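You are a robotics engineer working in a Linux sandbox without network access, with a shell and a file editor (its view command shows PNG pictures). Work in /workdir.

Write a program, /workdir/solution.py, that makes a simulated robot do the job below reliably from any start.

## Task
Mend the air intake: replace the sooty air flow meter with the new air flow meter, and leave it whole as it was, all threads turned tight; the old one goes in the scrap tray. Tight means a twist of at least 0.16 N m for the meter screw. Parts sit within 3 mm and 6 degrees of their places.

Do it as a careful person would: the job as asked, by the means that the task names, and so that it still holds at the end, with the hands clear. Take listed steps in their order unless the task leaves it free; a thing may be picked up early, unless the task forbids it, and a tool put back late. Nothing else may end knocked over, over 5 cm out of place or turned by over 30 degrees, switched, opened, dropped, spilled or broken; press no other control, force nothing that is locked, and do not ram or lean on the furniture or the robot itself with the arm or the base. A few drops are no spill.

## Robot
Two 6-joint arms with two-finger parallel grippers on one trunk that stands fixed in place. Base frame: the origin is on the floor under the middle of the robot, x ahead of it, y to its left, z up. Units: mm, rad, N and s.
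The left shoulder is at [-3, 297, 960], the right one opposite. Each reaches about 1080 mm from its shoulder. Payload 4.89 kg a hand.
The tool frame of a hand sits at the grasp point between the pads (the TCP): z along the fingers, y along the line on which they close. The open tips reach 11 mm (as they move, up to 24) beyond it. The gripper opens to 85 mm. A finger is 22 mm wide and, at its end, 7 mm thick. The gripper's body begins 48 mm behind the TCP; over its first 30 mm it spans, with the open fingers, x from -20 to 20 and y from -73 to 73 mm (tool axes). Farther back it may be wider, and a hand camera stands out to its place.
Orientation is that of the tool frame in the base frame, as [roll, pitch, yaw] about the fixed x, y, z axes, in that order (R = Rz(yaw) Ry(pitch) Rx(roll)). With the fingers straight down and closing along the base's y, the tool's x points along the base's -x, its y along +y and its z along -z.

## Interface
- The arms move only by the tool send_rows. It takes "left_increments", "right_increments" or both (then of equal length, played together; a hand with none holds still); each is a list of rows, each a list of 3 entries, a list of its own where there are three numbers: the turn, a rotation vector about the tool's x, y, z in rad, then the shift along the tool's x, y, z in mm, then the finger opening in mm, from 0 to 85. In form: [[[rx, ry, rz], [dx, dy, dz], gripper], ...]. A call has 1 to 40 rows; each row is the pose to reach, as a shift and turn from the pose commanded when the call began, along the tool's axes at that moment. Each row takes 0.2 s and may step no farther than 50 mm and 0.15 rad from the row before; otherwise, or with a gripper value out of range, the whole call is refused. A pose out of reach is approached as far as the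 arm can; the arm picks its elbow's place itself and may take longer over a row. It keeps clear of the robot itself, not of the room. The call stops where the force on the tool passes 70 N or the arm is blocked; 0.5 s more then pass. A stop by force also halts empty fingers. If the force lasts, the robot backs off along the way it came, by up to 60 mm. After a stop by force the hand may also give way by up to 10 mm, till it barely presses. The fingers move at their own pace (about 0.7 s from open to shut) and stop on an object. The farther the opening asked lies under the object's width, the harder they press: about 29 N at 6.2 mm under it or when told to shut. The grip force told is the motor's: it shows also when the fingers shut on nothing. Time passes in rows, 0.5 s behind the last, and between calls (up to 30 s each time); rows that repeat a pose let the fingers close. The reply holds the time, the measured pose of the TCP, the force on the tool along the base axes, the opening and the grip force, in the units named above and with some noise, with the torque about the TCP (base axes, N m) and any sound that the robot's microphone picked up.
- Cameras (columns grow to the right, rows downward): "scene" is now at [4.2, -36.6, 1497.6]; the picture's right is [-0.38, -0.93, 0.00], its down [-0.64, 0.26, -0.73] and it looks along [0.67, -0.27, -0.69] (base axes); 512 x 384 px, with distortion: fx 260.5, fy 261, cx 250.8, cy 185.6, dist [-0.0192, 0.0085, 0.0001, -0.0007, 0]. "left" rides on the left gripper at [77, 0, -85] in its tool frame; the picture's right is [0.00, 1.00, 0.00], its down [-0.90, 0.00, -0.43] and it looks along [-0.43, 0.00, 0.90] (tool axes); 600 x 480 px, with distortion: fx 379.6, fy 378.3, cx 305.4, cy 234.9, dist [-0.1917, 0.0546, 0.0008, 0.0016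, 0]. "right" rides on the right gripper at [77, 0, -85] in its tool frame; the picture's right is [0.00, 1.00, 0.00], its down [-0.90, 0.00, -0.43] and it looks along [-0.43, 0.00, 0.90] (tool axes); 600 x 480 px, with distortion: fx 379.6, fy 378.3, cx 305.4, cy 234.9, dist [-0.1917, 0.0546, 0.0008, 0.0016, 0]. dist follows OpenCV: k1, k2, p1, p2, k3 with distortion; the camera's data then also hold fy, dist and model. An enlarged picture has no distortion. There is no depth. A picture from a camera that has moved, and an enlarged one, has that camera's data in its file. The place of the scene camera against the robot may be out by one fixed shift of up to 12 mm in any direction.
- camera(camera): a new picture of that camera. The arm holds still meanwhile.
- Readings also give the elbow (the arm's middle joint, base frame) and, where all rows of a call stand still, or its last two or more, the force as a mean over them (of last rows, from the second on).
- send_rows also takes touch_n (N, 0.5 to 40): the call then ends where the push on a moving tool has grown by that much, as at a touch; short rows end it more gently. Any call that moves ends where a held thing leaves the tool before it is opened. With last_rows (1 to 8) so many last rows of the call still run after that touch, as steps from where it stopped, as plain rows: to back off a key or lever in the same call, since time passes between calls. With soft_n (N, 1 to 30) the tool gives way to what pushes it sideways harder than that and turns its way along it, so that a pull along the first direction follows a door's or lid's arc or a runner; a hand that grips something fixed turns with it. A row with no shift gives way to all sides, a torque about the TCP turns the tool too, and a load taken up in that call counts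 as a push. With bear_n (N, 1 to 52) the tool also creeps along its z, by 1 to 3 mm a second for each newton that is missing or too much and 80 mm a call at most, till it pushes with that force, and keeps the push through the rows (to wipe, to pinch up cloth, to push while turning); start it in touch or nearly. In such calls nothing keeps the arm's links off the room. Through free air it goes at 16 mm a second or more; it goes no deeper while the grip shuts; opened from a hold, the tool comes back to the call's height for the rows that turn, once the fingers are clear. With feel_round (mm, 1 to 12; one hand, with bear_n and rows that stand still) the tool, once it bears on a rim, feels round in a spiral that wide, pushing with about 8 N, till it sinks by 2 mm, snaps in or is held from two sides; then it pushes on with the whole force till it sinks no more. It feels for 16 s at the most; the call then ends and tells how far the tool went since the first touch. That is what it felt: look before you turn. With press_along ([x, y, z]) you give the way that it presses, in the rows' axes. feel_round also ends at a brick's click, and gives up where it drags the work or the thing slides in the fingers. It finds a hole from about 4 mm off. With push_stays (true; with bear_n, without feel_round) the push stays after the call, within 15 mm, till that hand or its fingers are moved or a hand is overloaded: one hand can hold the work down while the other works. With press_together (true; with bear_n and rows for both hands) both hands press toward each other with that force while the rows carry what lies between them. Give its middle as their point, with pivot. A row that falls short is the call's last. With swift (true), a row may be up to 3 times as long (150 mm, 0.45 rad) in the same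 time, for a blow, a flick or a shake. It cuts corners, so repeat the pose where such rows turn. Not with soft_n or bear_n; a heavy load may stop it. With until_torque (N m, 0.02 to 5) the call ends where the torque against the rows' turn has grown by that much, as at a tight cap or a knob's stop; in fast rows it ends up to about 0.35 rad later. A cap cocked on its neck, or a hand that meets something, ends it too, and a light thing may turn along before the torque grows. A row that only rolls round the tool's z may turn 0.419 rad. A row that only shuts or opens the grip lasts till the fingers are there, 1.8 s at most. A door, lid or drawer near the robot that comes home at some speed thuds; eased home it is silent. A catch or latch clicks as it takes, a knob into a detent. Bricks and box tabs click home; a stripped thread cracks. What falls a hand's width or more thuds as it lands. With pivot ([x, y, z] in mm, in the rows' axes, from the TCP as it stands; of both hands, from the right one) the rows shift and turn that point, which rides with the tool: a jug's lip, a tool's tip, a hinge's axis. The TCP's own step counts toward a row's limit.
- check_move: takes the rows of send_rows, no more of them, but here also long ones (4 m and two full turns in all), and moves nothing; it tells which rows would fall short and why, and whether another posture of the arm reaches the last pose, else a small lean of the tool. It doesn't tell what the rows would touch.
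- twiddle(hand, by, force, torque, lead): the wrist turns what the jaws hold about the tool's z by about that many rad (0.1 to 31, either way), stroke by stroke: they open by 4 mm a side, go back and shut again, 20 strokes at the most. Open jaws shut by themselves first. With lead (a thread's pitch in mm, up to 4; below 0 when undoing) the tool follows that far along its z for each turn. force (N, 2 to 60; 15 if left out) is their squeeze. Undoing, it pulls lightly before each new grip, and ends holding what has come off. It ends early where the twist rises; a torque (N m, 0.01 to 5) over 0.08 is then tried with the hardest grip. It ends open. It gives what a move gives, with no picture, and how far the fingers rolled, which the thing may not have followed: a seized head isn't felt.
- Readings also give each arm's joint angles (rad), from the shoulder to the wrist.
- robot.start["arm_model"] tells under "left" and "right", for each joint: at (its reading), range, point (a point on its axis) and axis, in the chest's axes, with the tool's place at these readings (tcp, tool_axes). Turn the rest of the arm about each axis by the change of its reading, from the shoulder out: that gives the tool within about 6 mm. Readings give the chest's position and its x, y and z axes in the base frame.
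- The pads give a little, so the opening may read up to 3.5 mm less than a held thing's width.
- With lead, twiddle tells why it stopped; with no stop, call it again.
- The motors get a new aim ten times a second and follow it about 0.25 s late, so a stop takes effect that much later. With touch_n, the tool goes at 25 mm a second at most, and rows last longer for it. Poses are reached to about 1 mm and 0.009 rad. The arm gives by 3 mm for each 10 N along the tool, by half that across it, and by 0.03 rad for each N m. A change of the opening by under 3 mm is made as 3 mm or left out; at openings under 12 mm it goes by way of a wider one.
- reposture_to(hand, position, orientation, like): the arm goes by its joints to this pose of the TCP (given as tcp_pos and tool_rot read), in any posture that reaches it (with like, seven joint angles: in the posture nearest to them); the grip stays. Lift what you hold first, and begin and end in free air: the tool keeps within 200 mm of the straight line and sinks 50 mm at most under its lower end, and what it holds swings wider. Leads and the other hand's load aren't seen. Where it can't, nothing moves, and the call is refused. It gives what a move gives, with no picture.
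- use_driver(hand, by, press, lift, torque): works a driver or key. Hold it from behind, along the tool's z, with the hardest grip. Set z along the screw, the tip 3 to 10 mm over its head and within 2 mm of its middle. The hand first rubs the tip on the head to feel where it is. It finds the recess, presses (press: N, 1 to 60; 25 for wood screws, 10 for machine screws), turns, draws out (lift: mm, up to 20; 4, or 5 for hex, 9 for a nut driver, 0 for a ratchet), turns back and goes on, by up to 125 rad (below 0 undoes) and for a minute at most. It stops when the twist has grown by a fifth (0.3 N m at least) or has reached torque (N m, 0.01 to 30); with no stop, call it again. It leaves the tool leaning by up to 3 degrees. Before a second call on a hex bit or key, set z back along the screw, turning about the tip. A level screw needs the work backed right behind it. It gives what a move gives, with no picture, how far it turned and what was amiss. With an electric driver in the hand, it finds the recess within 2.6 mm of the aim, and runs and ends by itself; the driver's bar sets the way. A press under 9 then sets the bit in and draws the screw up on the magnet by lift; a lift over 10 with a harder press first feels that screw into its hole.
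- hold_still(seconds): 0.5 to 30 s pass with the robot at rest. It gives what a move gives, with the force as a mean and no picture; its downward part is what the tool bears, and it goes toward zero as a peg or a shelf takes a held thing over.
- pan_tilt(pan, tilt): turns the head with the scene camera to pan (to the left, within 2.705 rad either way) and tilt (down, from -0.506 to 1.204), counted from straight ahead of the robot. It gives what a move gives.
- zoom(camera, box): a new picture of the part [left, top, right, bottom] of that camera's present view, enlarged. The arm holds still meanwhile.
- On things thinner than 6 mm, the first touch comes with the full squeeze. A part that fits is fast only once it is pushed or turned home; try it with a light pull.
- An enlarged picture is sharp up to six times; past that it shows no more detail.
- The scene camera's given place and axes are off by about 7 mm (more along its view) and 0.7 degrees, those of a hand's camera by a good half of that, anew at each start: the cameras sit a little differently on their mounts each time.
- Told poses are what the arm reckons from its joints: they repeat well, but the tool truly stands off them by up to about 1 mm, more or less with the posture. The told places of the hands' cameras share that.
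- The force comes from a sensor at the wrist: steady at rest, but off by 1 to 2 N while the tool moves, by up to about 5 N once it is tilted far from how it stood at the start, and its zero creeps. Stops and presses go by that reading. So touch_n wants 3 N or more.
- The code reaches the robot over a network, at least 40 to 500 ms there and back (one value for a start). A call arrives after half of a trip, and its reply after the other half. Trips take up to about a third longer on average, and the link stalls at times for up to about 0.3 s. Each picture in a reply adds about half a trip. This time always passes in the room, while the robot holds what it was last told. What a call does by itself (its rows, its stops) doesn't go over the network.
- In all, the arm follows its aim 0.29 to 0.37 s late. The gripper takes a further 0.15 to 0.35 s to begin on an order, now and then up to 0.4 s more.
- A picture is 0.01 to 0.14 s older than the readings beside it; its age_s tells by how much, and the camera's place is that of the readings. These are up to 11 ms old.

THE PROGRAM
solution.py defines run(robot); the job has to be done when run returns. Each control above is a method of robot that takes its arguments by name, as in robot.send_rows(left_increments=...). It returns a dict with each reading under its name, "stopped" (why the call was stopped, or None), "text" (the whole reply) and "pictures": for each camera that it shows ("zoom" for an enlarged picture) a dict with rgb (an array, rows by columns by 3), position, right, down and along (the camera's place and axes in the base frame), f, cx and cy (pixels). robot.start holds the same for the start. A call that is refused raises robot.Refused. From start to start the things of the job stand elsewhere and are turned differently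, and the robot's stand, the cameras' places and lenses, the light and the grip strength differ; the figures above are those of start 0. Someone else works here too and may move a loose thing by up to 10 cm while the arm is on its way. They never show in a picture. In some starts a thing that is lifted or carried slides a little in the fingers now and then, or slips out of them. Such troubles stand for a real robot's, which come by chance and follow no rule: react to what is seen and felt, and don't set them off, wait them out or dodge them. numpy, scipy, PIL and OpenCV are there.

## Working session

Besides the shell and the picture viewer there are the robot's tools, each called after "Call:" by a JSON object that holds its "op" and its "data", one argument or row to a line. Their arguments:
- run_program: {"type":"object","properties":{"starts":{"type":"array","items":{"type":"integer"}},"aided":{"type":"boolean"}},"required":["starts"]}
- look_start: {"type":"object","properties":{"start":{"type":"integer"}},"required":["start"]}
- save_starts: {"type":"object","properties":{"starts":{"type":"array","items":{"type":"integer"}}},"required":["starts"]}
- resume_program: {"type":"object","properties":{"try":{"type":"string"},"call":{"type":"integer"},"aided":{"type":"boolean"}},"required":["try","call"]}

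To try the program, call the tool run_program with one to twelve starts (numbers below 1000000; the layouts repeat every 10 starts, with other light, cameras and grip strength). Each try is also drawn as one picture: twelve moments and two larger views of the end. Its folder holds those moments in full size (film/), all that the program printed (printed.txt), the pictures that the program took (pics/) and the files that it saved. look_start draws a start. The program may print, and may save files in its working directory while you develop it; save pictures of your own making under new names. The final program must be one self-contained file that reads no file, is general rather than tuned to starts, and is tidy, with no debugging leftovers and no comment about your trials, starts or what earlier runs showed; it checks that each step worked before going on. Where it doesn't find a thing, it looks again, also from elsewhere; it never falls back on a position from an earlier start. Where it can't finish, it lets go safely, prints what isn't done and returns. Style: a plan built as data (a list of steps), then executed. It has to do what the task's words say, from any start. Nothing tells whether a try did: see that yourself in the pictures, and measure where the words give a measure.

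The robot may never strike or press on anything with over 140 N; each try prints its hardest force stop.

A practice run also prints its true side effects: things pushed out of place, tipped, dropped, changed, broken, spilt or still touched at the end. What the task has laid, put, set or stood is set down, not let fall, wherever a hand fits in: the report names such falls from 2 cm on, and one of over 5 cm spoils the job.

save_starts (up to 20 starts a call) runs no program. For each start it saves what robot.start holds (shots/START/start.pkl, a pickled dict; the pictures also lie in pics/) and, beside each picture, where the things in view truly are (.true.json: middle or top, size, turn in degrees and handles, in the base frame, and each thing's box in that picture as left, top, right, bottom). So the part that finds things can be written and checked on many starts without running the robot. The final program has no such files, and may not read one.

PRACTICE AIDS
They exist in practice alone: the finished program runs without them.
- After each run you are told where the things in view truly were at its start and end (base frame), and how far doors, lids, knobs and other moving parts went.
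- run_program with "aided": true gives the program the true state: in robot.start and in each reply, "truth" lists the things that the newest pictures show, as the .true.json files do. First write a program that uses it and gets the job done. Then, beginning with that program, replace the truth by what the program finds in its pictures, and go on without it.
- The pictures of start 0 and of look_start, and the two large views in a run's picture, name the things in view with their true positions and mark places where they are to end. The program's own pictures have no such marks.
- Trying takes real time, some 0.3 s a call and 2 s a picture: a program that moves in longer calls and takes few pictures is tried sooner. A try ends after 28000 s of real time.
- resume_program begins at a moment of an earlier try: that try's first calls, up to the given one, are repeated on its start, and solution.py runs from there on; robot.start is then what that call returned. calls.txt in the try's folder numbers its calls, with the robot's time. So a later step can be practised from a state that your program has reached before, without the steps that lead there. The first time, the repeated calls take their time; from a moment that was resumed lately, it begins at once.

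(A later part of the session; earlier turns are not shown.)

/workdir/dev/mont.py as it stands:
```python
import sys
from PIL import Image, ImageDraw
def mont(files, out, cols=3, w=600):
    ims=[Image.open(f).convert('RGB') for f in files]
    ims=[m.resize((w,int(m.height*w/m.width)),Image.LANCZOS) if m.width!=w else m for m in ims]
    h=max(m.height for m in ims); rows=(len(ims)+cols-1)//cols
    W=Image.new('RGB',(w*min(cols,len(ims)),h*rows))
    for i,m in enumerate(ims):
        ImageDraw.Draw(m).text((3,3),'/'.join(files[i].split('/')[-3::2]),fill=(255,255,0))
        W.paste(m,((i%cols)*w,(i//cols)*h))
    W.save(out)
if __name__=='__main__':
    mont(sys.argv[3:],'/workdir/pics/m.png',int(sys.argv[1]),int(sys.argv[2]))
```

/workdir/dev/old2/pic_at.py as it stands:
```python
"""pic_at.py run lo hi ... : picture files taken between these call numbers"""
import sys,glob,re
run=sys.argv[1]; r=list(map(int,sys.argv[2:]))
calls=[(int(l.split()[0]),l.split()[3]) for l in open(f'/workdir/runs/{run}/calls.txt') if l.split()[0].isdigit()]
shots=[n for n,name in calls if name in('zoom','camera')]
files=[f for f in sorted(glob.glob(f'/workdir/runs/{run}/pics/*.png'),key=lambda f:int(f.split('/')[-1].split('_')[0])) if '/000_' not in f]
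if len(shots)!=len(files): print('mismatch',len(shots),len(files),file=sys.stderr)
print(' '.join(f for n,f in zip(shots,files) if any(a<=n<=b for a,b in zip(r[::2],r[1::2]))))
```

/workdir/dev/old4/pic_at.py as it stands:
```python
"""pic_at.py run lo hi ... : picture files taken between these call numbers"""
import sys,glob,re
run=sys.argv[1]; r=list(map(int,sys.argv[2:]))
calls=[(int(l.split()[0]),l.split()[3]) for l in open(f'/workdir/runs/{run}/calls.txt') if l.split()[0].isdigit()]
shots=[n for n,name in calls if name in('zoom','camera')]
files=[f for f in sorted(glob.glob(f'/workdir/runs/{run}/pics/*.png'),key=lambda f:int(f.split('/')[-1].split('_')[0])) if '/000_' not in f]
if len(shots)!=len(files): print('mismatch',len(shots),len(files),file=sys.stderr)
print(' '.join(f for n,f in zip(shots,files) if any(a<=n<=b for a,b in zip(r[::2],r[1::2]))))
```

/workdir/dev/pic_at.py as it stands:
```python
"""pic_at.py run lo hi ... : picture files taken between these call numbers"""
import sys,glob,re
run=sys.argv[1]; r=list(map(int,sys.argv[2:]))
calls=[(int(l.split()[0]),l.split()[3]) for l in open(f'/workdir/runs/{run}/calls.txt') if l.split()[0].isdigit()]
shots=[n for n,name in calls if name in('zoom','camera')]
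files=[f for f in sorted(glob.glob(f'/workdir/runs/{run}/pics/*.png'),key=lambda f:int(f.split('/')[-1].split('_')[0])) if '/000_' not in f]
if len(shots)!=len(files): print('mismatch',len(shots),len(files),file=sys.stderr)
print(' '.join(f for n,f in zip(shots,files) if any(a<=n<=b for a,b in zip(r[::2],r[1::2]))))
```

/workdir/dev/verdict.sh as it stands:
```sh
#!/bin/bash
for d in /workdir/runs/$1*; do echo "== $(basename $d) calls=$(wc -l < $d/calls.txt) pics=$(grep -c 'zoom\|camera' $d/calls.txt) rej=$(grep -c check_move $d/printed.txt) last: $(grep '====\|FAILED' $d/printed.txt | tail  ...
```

```bash
cd /workdir; dev/verdict.sh 051 8; grep -v "shares\|stop:" runs/051_start117/printed.txt | sed -n '/==== 9/,/does not stand/p' | cut -c1-200; python3 dev/mont.py 4 330 $(python3 dev/pic_at.py 051_start117 218 283)
```

```text
== 051_start100 calls=686 pics=160 rej=3 last: ==== 21 take the hands clear
      3 drive the first screw tight: the driver slipped out of the fingers
      1 
   tighten True m=0.04 0.1  0.25;   tighten True m=-0.05  0.15  0.29; h=9.92  h=9.64 
== 051_start101 calls=539 pics=127 rej=0 last: ==== 21 take the hands clear
      1 
   tighten True m=-0.03  0.06  0.29;   tighten True m=-0.13  0.09  0.52; h=9.50  h=9.59 
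== 051_start103 calls=556 pics=130 rej=0 last: ==== 21 take the hands clear
      1 
   tighten True m=0.04 0.1  0.26;   tighten True m=0.08 0.01 0.3 ; h=9.63  h=9.94 
== 051_start104 calls=590 pics=137 rej=0 last: ==== 21 take the hands clear
      1 stand the new meter in the meter stand: the hand cannot get at the new meter
      1 
   tighten True m=-0.07  0.03  0.28;   tighten True m=-0.1   0.11  0.55; h=9.34  h=9.91 
== 051_start105 calls=581 pics=137 rej=0 last: ==== 21 take the hands clear
      1 drive the first screw tight: the driver has shifted in the fingers
      1 
   tighten True m=-0.07  0.08  0.83;   tighten True m=0.   0.1  0.23; h=10.09  h=10.10 
== 051_start106 calls=561 pics=130 rej=0 last: ==== 21 take the hands clear
      1 
   tighten True m=-0.03  0.19  0.48;   tighten True m=-0.02  0.18  0.26; h=9.28  h=9.32 
== 051_start108 calls=564 pics=130 rej=0 last: ==== 21 take the hands clear
      1 
   tighten True m=-0.03 -0.01  0.33;   tighten True m=0.06 0.01 0.23; h=10.23  h=10.21 
== 051_start109 calls=593 pics=137 rej=0 last: ==== 21 take the hands clear
      1 stand the driver in its rack: the driver slipped out of the fingers
      1 
   tighten True m=0.04 0.07 0.24;   tighten True m=-0.03  0.05  0.31; h=9.59  h=9.97 
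== 051_start110 calls=545 pics=127 rej=3 last: ==== 21 take the hands clear
      1 
   tighten True m=0.09 0.15 0.23;   tighten True m=0.11 0.1  0.76; h=9.49  h=9.93 
== 051_start112 calls=567 pics=131 rej=3 last: ==== 21 take the hands clear
      1 
   tighten True m=0.05 0.01 0.29;   tighten True m=0.05 0.   0.27; h=10.53  h=10.29 
== 051_start117 calls=467 pics=133 rej=1 last: FAILED park the second screw in the new meter
      1 stand the new meter in the meter stand: the new meter met something on its way down
      4 park the second screw in the new meter: the screw does not stand in the new meter's ear
      1 

== 051_start118 calls=686 pics=160 rej=4 last: FAILED stand the driver in its rack
      1 undo the second screw: the driver slipped out of the fingers
      2 stand the driver in its rack: the driver slipped out of the fingers
      4 stand the driver in its rack: the right arm finds no way to [512. 175. 996.]
      1 
   tighten True m=0.05 0.08 0.25;   tighten True m=0.07 0.15 0.72; h=9.73  h=9.12 
[ 206  387.0] ==== 9 park the first screw in the new meter
[ 206  387.0]   place_for_load  -> P([555.62 135.81 805.3 ] y30.0 t0.0)  
[ 209  391.0]   see_handle [] -> P([-0.63 -0.35 98.53] y180.0 t179.9)  
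[ 212  395.8]   feel [P([556.37 136.57 903.89] y-150.0 t179.8), 6.00, 5.00] -> 0.42 r p=[556.2 136.  904.3] f=[ 0.2  0.9 -1.1] m=[-0.14  0.04  0.01] w=26.9 q5=0.14 
[ 213  397.5]   grip [0.00] -> 5.50 l p=[552.2 141.5 845.6] f=[ 2.   3.1 -0.2] m=[-0.34  0.   -0.05] w=5.5 q5=-0.78 
[ 214  398.9]     grip [40.90] -> 41.30 r p=[556.  136.9 904.1] f=[ 0.5 -0.1  0.2] m=[0.   0.08 0.01] w=41.3 q5=0.14 
[ 215  400.6]   let_go [] -> None  
[ 215  400.6] pass_driver [None] -> True  
[ 221  410.1] find_near [new meter] -> P([690.61 -45.55 790.3 ] y74.0 t0.0)  
[ 227  421.7] see_loose_screw [P([ 883.67 -199.34  835.3 ] y-45.2 t0.0), 0] -> [ 869.94 -178.16  850.3 ]  
[ 230  429.7]   feel [P([ 867.48 -175.68  866.76] y134.8 t180.0), 5.00, 2.00] -> -0.26 r p=[ 867.8 -175.5  866.5] f=[-0.1 -0.1  0.5] m=[ 0.01 -0.01  0.  ] w=20.4 q5=0.92 
[ 231  431.2]   grip [0.00] -> 8.90 r p=[ 867.8 -175.4  866.5] f=[ 0.  -0.4  0.7] m=[0.06 0.   0.  ] w=8.9 q5=0.92 
[ 232  433.9]   feel [P([ 867.62 -175.58  891.65] y134.8 t179.9), 15.00, 2.50] -> 0.55 r p=[ 867.4 -175.4  891.1] f=[ 0.5  0.6 -0.4] m=[-0.1   0.09  0.  ] w=8.9 q5=0.92 
[ 232  433.9] take_screw [P([ 883.67 -199.34  835.3 ] y-45.2 t0.0), 0] -> True  
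[ 236  442.1]   feel [P([677.98 -71.48 822.  ] y-106.0 t180.0), 3.00, 1.00] -> -0.20 r p=[678.3 -71.6 821.8] f=[-0.2  0.   0.6] m=[-0.02  0.    0.02] w=8.9 q5=-0.97 
[ 237  443.4]   grip [20.00] -> 19.70 r p=[678.3 -71.5 821.8] f=[0.5 0.  0. ] m=[0.   0.09 0.01] w=19.7 q5=-0.97 
[ 238  444.9] insert_screw [P([690.61 -45.55 790.3 ] y74.0 t0.0), 0] -> None  
[ 241  447.0] see_loose_screw [P([690.61 -45.55 790.3 ] y74.0 t0.0), 0] -> [678.83 -68.79 805.3 ]  
[ 241  447.0] ==== 10 park the second screw in the new meter
[ 248  454.6] find_near [new meter] -> P([690.76 -45.87 790.3 ] y74.1 t0.0)  
[ 251  460.6] see_loose_screw [P([ 883.67 -199.34  835.3 ] y-45.2 t0.0), 1] -> [ 892.72 -223.64  850.3 ]  
[ 254  465.2]   feel [P([ 895.19 -226.12  866.76] y-45.2 t180.0), 5.00, 2.00] -> 0.04 r p=[ 895.1 -226.2  866.8] f=[ 0.1  0.1 -0.5] m=[-0.02  0.03  0.01] w=19.7 q5=-2.28 
[ 255  466.6]   grip [0.00] -> 8.90 r p=[ 895.1 -226.2  866.9] f=[0.1 0.3 0.1] m=[-0.05  0.03  0.02] w=8.9 q5=-2.28 
[ 256  469.3]   feel [P([ 895.15 -226.16  891.8 ] y-45.2 t180.0), 15.00, 2.50] -> -0.20 r p=[ 895.3 -226.   892. ] f=[ 0.5 -0.4  0. ] m=[0.04 0.09 0.  ] w=8.9 q5=-2.28 
[ 256  469.3] take_screw [P([ 883.67 -199.34  835.3 ] y-45.2 t0.0), 1] -> True  
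[ 260  481.0]   feel [P([708.88 -22.44 822.3 ] y74.1 t180.0), 3.00, 1.00] -> 3.00 r p=[708.8 -22.5 825.3] f=[0.4 0.  0.5] m=[0.02 0.04 0.01] w=8.9 q5=2.22 
[ 261  482.3]   grip [20.00] -> 20.40 r p=[708.8 -22.5 825.3] f=[ 0.2 -0.1  0.1] m=[0.   0.04 0.  ] w=20.4 q5=2.22 
[ 262  483.8] insert_screw [P([690.76 -45.87 790.3 ] y74.1 t0.0), 1] -> None  
[ 280  507.6] see_loose_screw [P([690.76 -45.87 790.3 ] y74.1 t0.0), 1] -> None  
park the second screw in the new meter: the screw does not stand in the new meter's ear
```

View /workdir/pics/m.png

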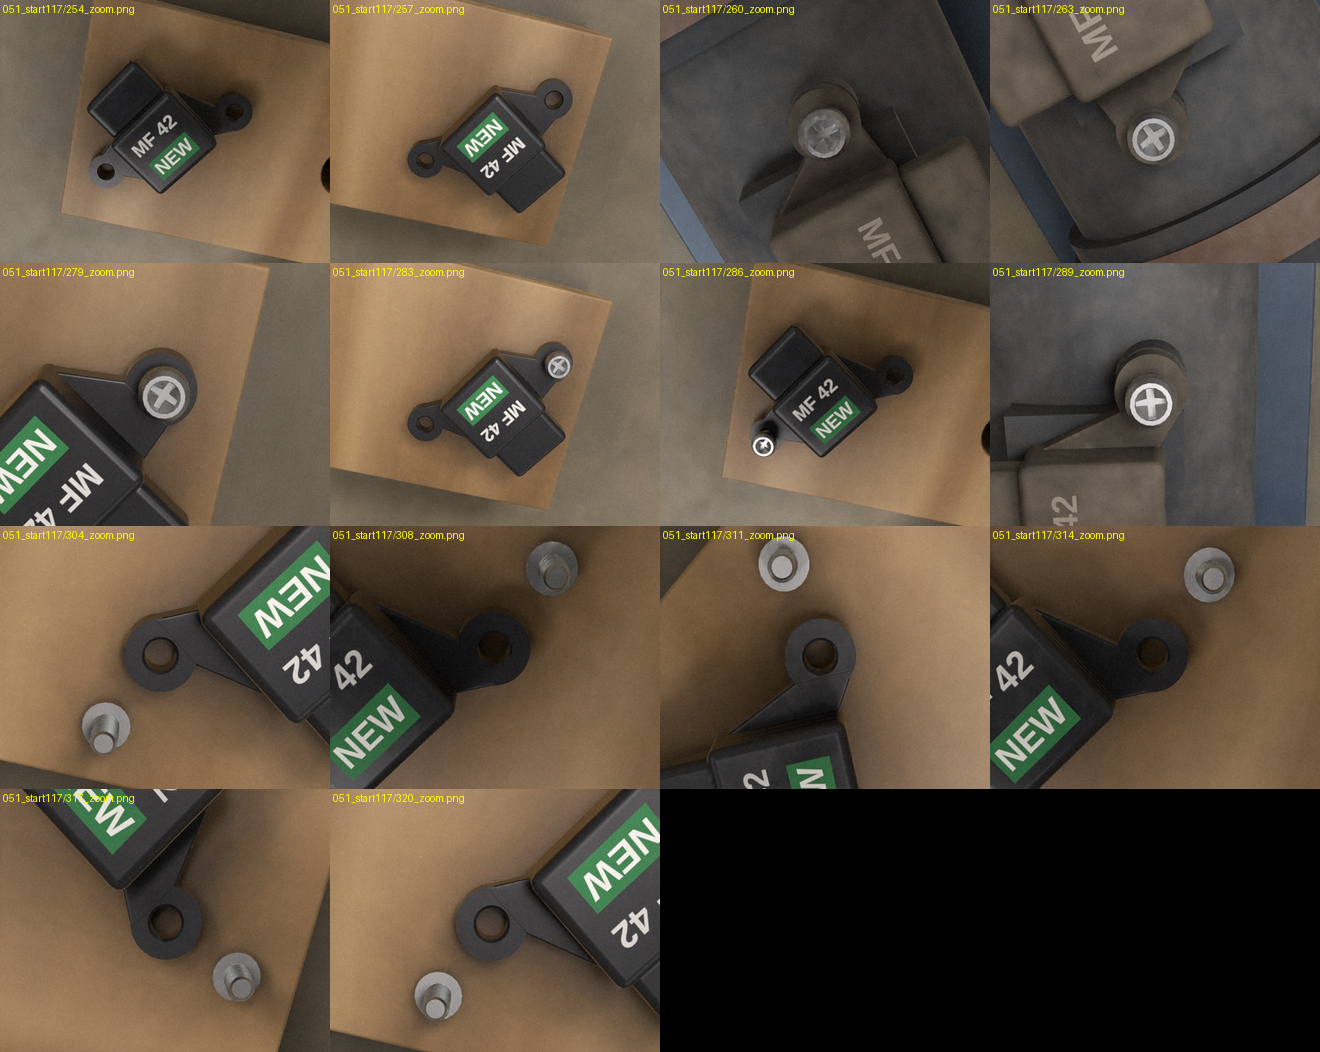

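```bash
cd /workdir/dev; ls; wc -l p*.py; ls /workdir
```

```text
base.py
brief.sh
build.py
cover.pkl
drops.py
e1.py
e10.py
e11.py
e12.py
e13.py
e14.py
e15.py
e16.py
e17.py
e18.py
e19.py
e2.py
e20.py
e21.py
e22.py
e23.py
e24.py
e25.py
e26.py
e27.py
e28.py
e29.py
e3.py
e30.py
e31.py
e32.py
e33.py
e34.py
e4.py
e5.py
e6.py
e7.py
e8.py
e9.py
ed.py
handles.pkl
kin2.py
kin_test.py
lib.py
mont.py
mount16.npy
mount2.npy
mount20.npy
mount21.npy
mount22.npy
mount23.npy
mount24.npy
mount25.npy
mount26.npy
mount27.npy
mount28.npy
mount29.npy
mount4.npy
mount5.npy
nopad.py
old
old2
old3
old4
p00_head.py
p10_arm.py
p20_view.py
p25_eye.py
p30_shape.py
p35_things.py
p40_room.py
p50_sight.py
p60_job.py
p62_driver.py
p64_screws.py
p90_plan.py
pic_at.py
plan_view.py
pose_029_start42.pkl
pose_029_start43.pkl
quick.py
show.sh
t1.py
t10.py
t11.py
t12.py
t13.py
t14.py
t15.py
t16.py
t17.py
t18.py
t19.py
t2.py
t20.py
t21.py
t22.py
t23.py
t24.py
t25.py
t26.py
t27.py
t28.py
t29.py
t3.py
t30.py
t31.py
t32.py
t33.py
t34.py
t35.py
t36.py
t37.py
t38.py
t39.py
t4.py
t40.py
t41.py
t42.py
t43.py
t44.py
t45.py
t46.py
t47.py
t48.py
t49.py
t5.py
t50.py
t51.py
t52.py
t53.py
t54.py
t55.py
t56.py
t6.py
t7.py
t8.py
t9.py
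triples.pkl
verdict.sh
x1.py
x2.py
x3.py
x4.py
x5.py
x6.py
x_screwslip.py
xdev.py
xtra.py
    12 p00_head.py
   307 p10_arm.py
   192 p20_view.py
    41 p25_eye.py
   301 p30_shape.py
   188 p35_things.py
   184 p40_room.py
   480 p50_sight.py
   393 p60_job.py
   159 p62_driver.py
   187 p64_screws.py
    62 p90_plan.py
     8 pic_at.py
    17 plan_view.py
  2531 total
dev
pics
runs
shots
solution.py
start0
```

```bash
cd /workdir/dev; cat p64_screws.py
```

```text
    # ---- the screws

    def over_screw(self, head, sense, height):
        """The upright tool pose with the driver's tip over a screw, wound up for a stroke."""
        arm = self.right
        tool = Pose(head + 110.0 * UP, facing(yaw_of(head - arm.base)))
        q = arm.chain.posture(tool)
        axes = tool.R @ rz(-sense * STROKE / 2 - arm.chain.roll_sign * q[5])
        return Pose(head + height * UP - axes @ arm.load.in_hand.p, axes)

    def roll_rows(self, angles, start=Pose(np.zeros(3))):
        """Rows that roll the tool about the driver's tip, from a pose given in the tool's axes."""
        tip = self.right.load.in_hand.p
        poses = [start @ Pose(tip - rz(angle) @ tip, rz(angle)) for angle in angles]
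        return [(turn_of(pose.R), pose.p) for pose in poses]

    def stroke(self, head, angle, rows, torque):
        """Press the driver's tip into a screw and turn it; notes and returns how high the head then stands."""
        arm = self.right
        shift = (head + 1.0 * UP - (arm.aim @ arm.load.in_hand).p) @ arm.aim.R
        angles = np.r_[0.0, 0.0, np.linspace(0.0, angle, rows + 1), angle, angle]
        arm.send(self.roll_rows(angles, Pose(shift)), bear_n=10.0, until_torque=torque)
        head[2] = (arm.tool @ arm.load.in_hand).p[2] + RECESS
        return head[2] - self.room["intake"].p[2]

    def wind_back(self, sense):
        """Draw the driver out of the recess, set it upright, turn it back for the next stroke and look at it."""
        arm = self.right
        angle = -sense * STROKE / 2 - arm.roll
        angles = np.linspace(0.0, angle, math.ceil(abs(angle) / 0.4) + 1)
        tip, upright = arm.load.in_hand.p, turn(np.cross(UP, -UP @ arm.aim.R))
        arm.send(self.roll_rows([0.0], Pose(-6.0 * UP)) + self.roll_rows([0.0], Pose(-12.0 * UP))
                 + self.roll_rows(angles, Pose(tip - upright @ tip - 12.0 * UP, upright)))
        self.check_driver()

    def check_driver(self):
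        if not (self.sight.follow_driver() and drives_well(self.right.load.in_hand, self.right.width)):
            raise Trouble("the driver has shifted in the fingers")

    def draw_out(self):
        """Ease the twist, under which the tip would stick, and lift the driver off the screw."""
        arm = self.right
        for _ in range(3):
            for _ in range(6):
                if arm.load and abs(arm.moment[2]) > 0.09:
                    arm.send(self.roll_rows([-math.copysign(0.03, arm.moment[2])] * 3))
            if arm.feel(arm.aim.moved(30.0 * UP), 22.0, 3.0) < 20.0:
                return
        raise Trouble("the driver sticks in the screw")

    def set_driver(self, k, sense):
        """Bring the driver's tip close over a screw in the intake; returns the place of its head."""
        if self.heads[k] is None:
            self.heads[k] = self.sight.see_screw(self.room["intake"], k)
        if self.heads[k] is None:
            raise Trouble("the screw is not to be seen")
        self.wield_driver()
        self.room.travel(self.right, self.over_screw(self.heads[k], sense, 35.0))
        self.check_driver()
        self.right.go(self.over_screw(self.heads[k], sense, 5.0), step=8.0)
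        return self.heads[k]

    def undo_screw(self, k):
        """Turn a screw of the old meter till it rises no more."""
        arm = self.right
        head, heights = self.set_driver(k, -1), []
        try:
            while len(heights) < 16:
                heights.append(self.stroke(head, -STROKE, 12, 0.55))
                high, stays = heights[-1] > SCREW_FREE - 2.5, len(heights) > 2 and heights[-1] - heights[-2] < 0.25
                if high and (arm.stopped or len(heights) > 8 and (stays or heights[-1] - heights[0] > 4.0)):
                    return
                if high and stays and abs(heights[-1] - heights[-3]) < 0.4:
                    return
                if arm.stopped or heights[-1] < max(heights + [SCREW_TIGHT]) - 2.5:
                    break
                if stays and len(heights) > 3 and heights[-1] - heights[-4] < 0.3:
                    break
                self.wind_back(-1)
            self.heads[k] = None
            raise Trouble("the driver does not turn the screw out")
        finally:
            self.draw_out()

    def first_in_reach(self, tools):
        for tool in tools:
            if self.right.chain.posture(tool) is not None:
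                return tool
        raise Trouble("the hand does not reach the ear")

    def take_screw(self, meter, k):
        """Lift a loose screw out of an ear of a meter; returns whether it came."""
        arm, outward = self.right, math.copysign(1.0, EARS[k][0])
        grasp = grasp_at([3.5 * outward, 0, -7.5], -UP, [0, -outward, 0], SCREW_HEAD)
        tools = [Pose(self.heads[k], rz(meter.yaw + swing)) @ grasp.tool for swing in SWINGS]
        tool = self.first_in_reach(tools)
        self.room.travel(arm, tool.backed(25.0), 20.0)
        for rise in (0.0, 1.6):
            if arm.feel(tool.moved(rise * UP), 5.0, 2.0) > 2.0:
                raise Trouble("the fingers met something on the way to the screw")
            miss = (tool.inverse() @ arm.tool).p
            if abs(arm.grip(0.0) - SCREW_HEAD) < 2.0:
                break
            arm.grip(20.0)
        else:
            raise Trouble("the fingers did not close on the screw's head")
        arm.load = Load("screw", SCREW, grasp.tool.inverse().moved(-miss * [1, 0, 1]), arm.width)
        if arm.feel(arm.aim.moved(25.0 * UP), 15.0, 2.5) < 6.0:
            return True
        arm.load = None
        arm.grip(20.0)
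        arm.go(arm.aim.backed(30.0), step=8.0)
        return False

    def insert_screw(self, meter, k):
        """Stand the held screw in an ear of a meter; where it catches, try again close by."""
        arm = self.right
        first = self.first_in_reach([self.tool_for(Pose(meter(EARS[k] + SCREW_LENGTH * UP), rz(meter.yaw + swing)))
                                     for swing in SWINGS])
        self.room.travel(arm, first.moved(25.0 * UP))
        shifts = itertools.product((0.0, 1.2, -1.2, 2.4, -2.4), (0.0, 1.0, -1.0))
        for along, across in sorted(shifts, key=lambda shift: abs(shift[0]) + 1.5 * abs(shift[1])):
            tool = first @ Pose([along, across, 0.0])
            arm.go(tool.moved(10.0 * UP), step=8.0)
            if arm.feel(tool, 3.0, 1.0) < 3.5:
                arm.load = None
                arm.grip(20.0)
                return arm.go(arm.aim.backed(30.0), step=8.0)
            arm.go(arm.aim.moved(4.0 * UP), step=4.0)
        raise Trouble("the screw does not go into the ear")

    def move_screw(self, k, source, target):
        """Move a loose screw from its ear of one meter to the same ear of the other."""
        arm = self.right
        for _ in range(3):
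            if arm.load and arm.load.name == "screw":
                self.locate(target)
            else:
                self.fetch_driver()
                self.locate(target)
                self.heads[k] = self.sight.see_loose_screw(self.room[source], k)
                if self.heads[k] is None:
                    self.heads[k] = self.sight.see_loose_screw(self.locate(source), k)
                if self.heads[k] is None:
                    break
                if not self.take_screw(self.room[source], k):
                    if self.seated(source):
                        self.undo_screw(k)
                    continue
            self.insert_screw(self.room[target], k)
            break
        self.heads[k] = self.sight.see_loose_screw(self.room[target], k)
        if self.heads[k] is None:
            raise Trouble(f"the screw does not stand in the {target}'s ear")

    def drive_screw(self, k):
        """Turn a screw of the new meter down, and then tight."""
        arm = self.right
        head = self.set_driver(k, 1)
        heights = [head[2] - self.room["intake"].p[2]]
        try:
            while len(heights) < 18:
                heights.append(self.stroke(head, STROKE, 14 if heights[-1] > SCREW_TIGHT + 2.6 else 35, 0.14))
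                if heights[-1] < min(heights[-2], SCREW_FREE) - 3.5:
                    break
                if (arm.stopped or arm.moment[2] > 0.08) and self.tighten():
                    if heights[-1] < SCREW_TIGHT + 2.8:
                        return
                    break
                if len(heights) > 5 and abs(heights[-1] - heights[-5]) < 0.4:
                    break
                self.wind_back(1)
            self.heads[k] = None
            raise Trouble("the driver does not turn the screw down")
        finally:
            self.draw_out()

    def tighten(self):
        """Turn on in small steps till the twist is well over what is asked; gives up if it stays low."""
        arm, twists = self.right, []
        while arm.roll < 2.97 and (len(twists) < 5 or twists[-1] > 0.08):
            arm.send(self.roll_rows([0.025 if twists and twists[-1] > 0.12 else 0.05] * 4), bear_n=10.0)
            twists.append(arm.moment[2])
            if twists[-1] > 2.0 * TIGHT or sum(twists[-4:]) > 4 * 1.5 * TIGHT:
                return True
        return False
```

```bash
cd /workdir/dev; cat p62_driver.py
```

```text
    # ---- the driver: the rack is reached only with leaning fingers, so the left hand takes it in between

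    def choose_depot(self):
        """Choose where the left hand is to hold the driver by its blade: over bare bench beside the work."""
        left, stand = self.left, self.room["stand"].p
        aside = stand + 240.0 * unit(flat(stand - self.room["intake"].p))
        options = []
        for spot in [s for s in self.sight.free_spots(70.0, aside) if np.linalg.norm(s - stand) > 215.0][:12]:
            for yaw in np.radians([-45, -60, -75, -90, -30]):
                depot, axes = Pose(spot + 65.0 * UP, rz(yaw - math.pi / 2)), facing(yaw, math.radians(65))
                tool = Pose(depot(37.0 * UP) - 8.0 * axes[:, 2], axes)
                q = left.chain.posture(tool)
                if q is not None and self.room.clearance(left, tool, WIDE, ("left arm",)) > 18.0 \
                        and self.right.chain.posture(Pose(depot(180.0 * UP), facing(0.0))) is not None:
                    slack = np.minimum(q - left.chain.range[:, 0], left.chain.range[:, 1] - q).min()
                    options.append((np.linalg.norm(spot - aside) / 300.0 - min(slack, 0.45), depot, tool))
        if not options:
            raise Trouble("there is no room to pass the driver from hand to hand")
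        _, self.depot, self.left_post = min(options, key=lambda option: option[0])

    def move_left(self, goal):
        self.room.remove("left arm")
        try:
            self.room.travel(self.left, goal, WIDE)
        finally:
            self.room.put_arm(self.left)

    def park_left(self):
        self.move_left(self.sight.parking(self.left))

    def ready_left(self):
        """Bring the open left hand to its post."""
        if np.linalg.norm(self.left.tool.p - self.left_post.p) > 3.0:
            if np.linalg.norm(flat(self.right.tool.p - self.depot.p)) < 330.0:
                self.sight.park(self.right)
            self.move_left(self.left_post)
        if self.left.width < WIDE - 5.0:
            self.left.grip(WIDE)
            self.room.put_arm(self.left)

    def align_driver(self, place):
        """Bring the driver to a pose close by, however it has slid in the fingers on the way."""
        self.sight.follow_driver()
        self.room.travel(self.right, self.tool_for(place))

    def pass_driver(self, then=None):
        """Pass the driver from the right hand to the left, turned so that a given grasp can follow.
        Returns False if the hands cannot meet as it is held."""
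        left, right = self.left, self.right
        if not right.load.shows_handle or right.load.passes > 1:
            return False
        self.ready_left()
        places = spun(self.depot, 6)
        if then:
            places = [place for place in places if self.fits_hand(place @ then.tool, then.width + 14.0, "driver")
                      and self.awkward(place @ then.tool) < lean_of(then.tool) ** 2 + 0.06] or places
        place = self.place_for_load(places, 1.7) or self.place_for_load(spun(self.depot, 6), 1.7)
        if place is None:
            return False
        self.room.travel(right, self.tool_for(place.moved(85.0 * UP)))
        self.align_driver(place.moved(65.0 * UP))
        right.load.passes += 1
        if right.feel(self.tool_for(place), 6.0, 5.0) > 2.0:
            raise Trouble("the driver met the left fingers")
        if not 3.5 < left.grip(0.0) < 8.0:
            left.grip(WIDE)
            raise Trouble("the left fingers did not close on the driver's blade")
        left.load = Load("driver", DRIVER, left.tool.inverse() @ place, left.width)
        self.room.put_arm(left)
        self.let_go()
        return True

    def take_from_left(self, grasp):
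        self.take("driver", grasp)
        self.left.load = None
        self.left.grip(WIDE)
        self.room.put_arm(self.left)
        self.lift()

    def pick_up_driver(self):
        """Find the driver and lift it with the right hand. The left makes way for one that lies
        on the bench close by, or leans on it where it cannot be taken."""
        pose = self.sight.find_loose("driver")
        self.driver_yaw = pose.yaw if self.driver_yaw is None else self.driver_yaw
        handle, left_arm = pose(HANDLE_MIDDLE * UP), self.room.things["left arm"]
        wish = ("driver", RACK_GRASPS if pose.tilt < 0.5 else LYING_GRASPS, spun(self.depot, 6), 1.7)
        if left_arm.distance(handle + np.outer([0, 90, 180], UP)).min() < 200.0 \
                and (handle[2] < self.sight.level + 50.0 or not self.can_take(*wish)):
            self.sight.park(self.right)
            self.left.feel(self.left.aim.moved(60.0 * UP), 15.0, 5.0)
            self.park_left()
        self.pick_up(*wish)

    def fetch_driver(self, then=None):
        """Get the driver into the left hand, from wherever it is."""
        if self.left.load:
            self.left.rest()
            return
        for _ in range(3):
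            if not self.right.load:
                self.pick_up_driver()
            if self.pass_driver(then):
                return
            self.lay_handier()
        raise Trouble("the driver cannot be passed to the left hand")

    def wield_driver(self):
        """Get the driver into the right hand, along its fingers."""
        arm = self.right
        if arm.load and arm.load.shows_handle:
            self.inspect_load()
            if drives_well(arm.load.in_hand, arm.width) and arm.load.in_hand.p[2] < 110.0:
                return
        self.fetch_driver()
        pose = self.sight.find_near("driver")
        grasps = [grasp for grasp in driver_grasps([0.0]) if grasp.cost == 0.0]
        grasps = [grasp for grasp in grasps if abs((pose @ grasp.tool).R[:, 1] @ self.depot.R[:, 1]) > 0.85]
        self.take_from_left(self.choose_grasp("driver", pose, (grasps, [pose])))
        self.inspect_load()

    def rack_place(self):
        return Pose(self.room["rack"]((RACK_TOP - RACK_DEPTH) * UP), rz(self.driver_yaw))

    def sink_driver(self, place):
        """Lower the driver into the rack's hole; where it catches, try again close by."""
        arm = self.right
        for radius, count in ((0.0, 1), (1.8, 6), (3.6, 10), (6.0, 12)):
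            for angle in np.linspace(0.0, 2 * math.pi, count, endpoint=False):
                there = place.moved(radius * heading(angle))
                over = self.tool_for(there.moved((RACK_DEPTH + 7.0) * UP))
                arm.go(over, step=8.0)
                if arm.feel(self.tool_for(there.moved((RACK_DEPTH - 20.0) * UP)), 6.0, 2.5) < 3.0:
                    return self.lower(there, 14.0)
                arm.go(over, step=8.0)
        raise Trouble("the driver does not go into the rack's hole")

    def return_driver(self):
        """Stand the driver in its rack, turned as it was."""
        if self.driver_yaw is None:
            return
        if "rack" not in self.room:
            self.sight.find_standing("rack")
        for _ in range(3):
            home = self.rack_place()
            if "driver" in self.room and not self.left.load:
                pose = self.sight.find_near("driver")
                if pose.tilt < 0.1 and np.linalg.norm(pose.p - home.p) < 6.0:
                    return
            self.fetch_driver(self.choose_grasp("driver", home, (RACK_GRASPS, [home])))
            self.sight.find_standing("rack")
            pose = self.sight.find_near("driver")
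            self.take_from_left(self.choose_grasp("driver", pose, *((RACK_GRASPS, spun(self.rack_place(), n)) for n in (1, 12))))
            place = self.bring_over("rack", lambda: [self.rack_place()], RACK_DEPTH + 35.0) \
                or self.bring_over("rack", lambda: spun(self.rack_place(), 12), RACK_DEPTH + 35.0)
            if place:
                self.align_driver(place.moved((RACK_DEPTH + 16.0) * UP))
                self.sink_driver(place)
        raise Trouble("the driver does not stand in its rack")
```

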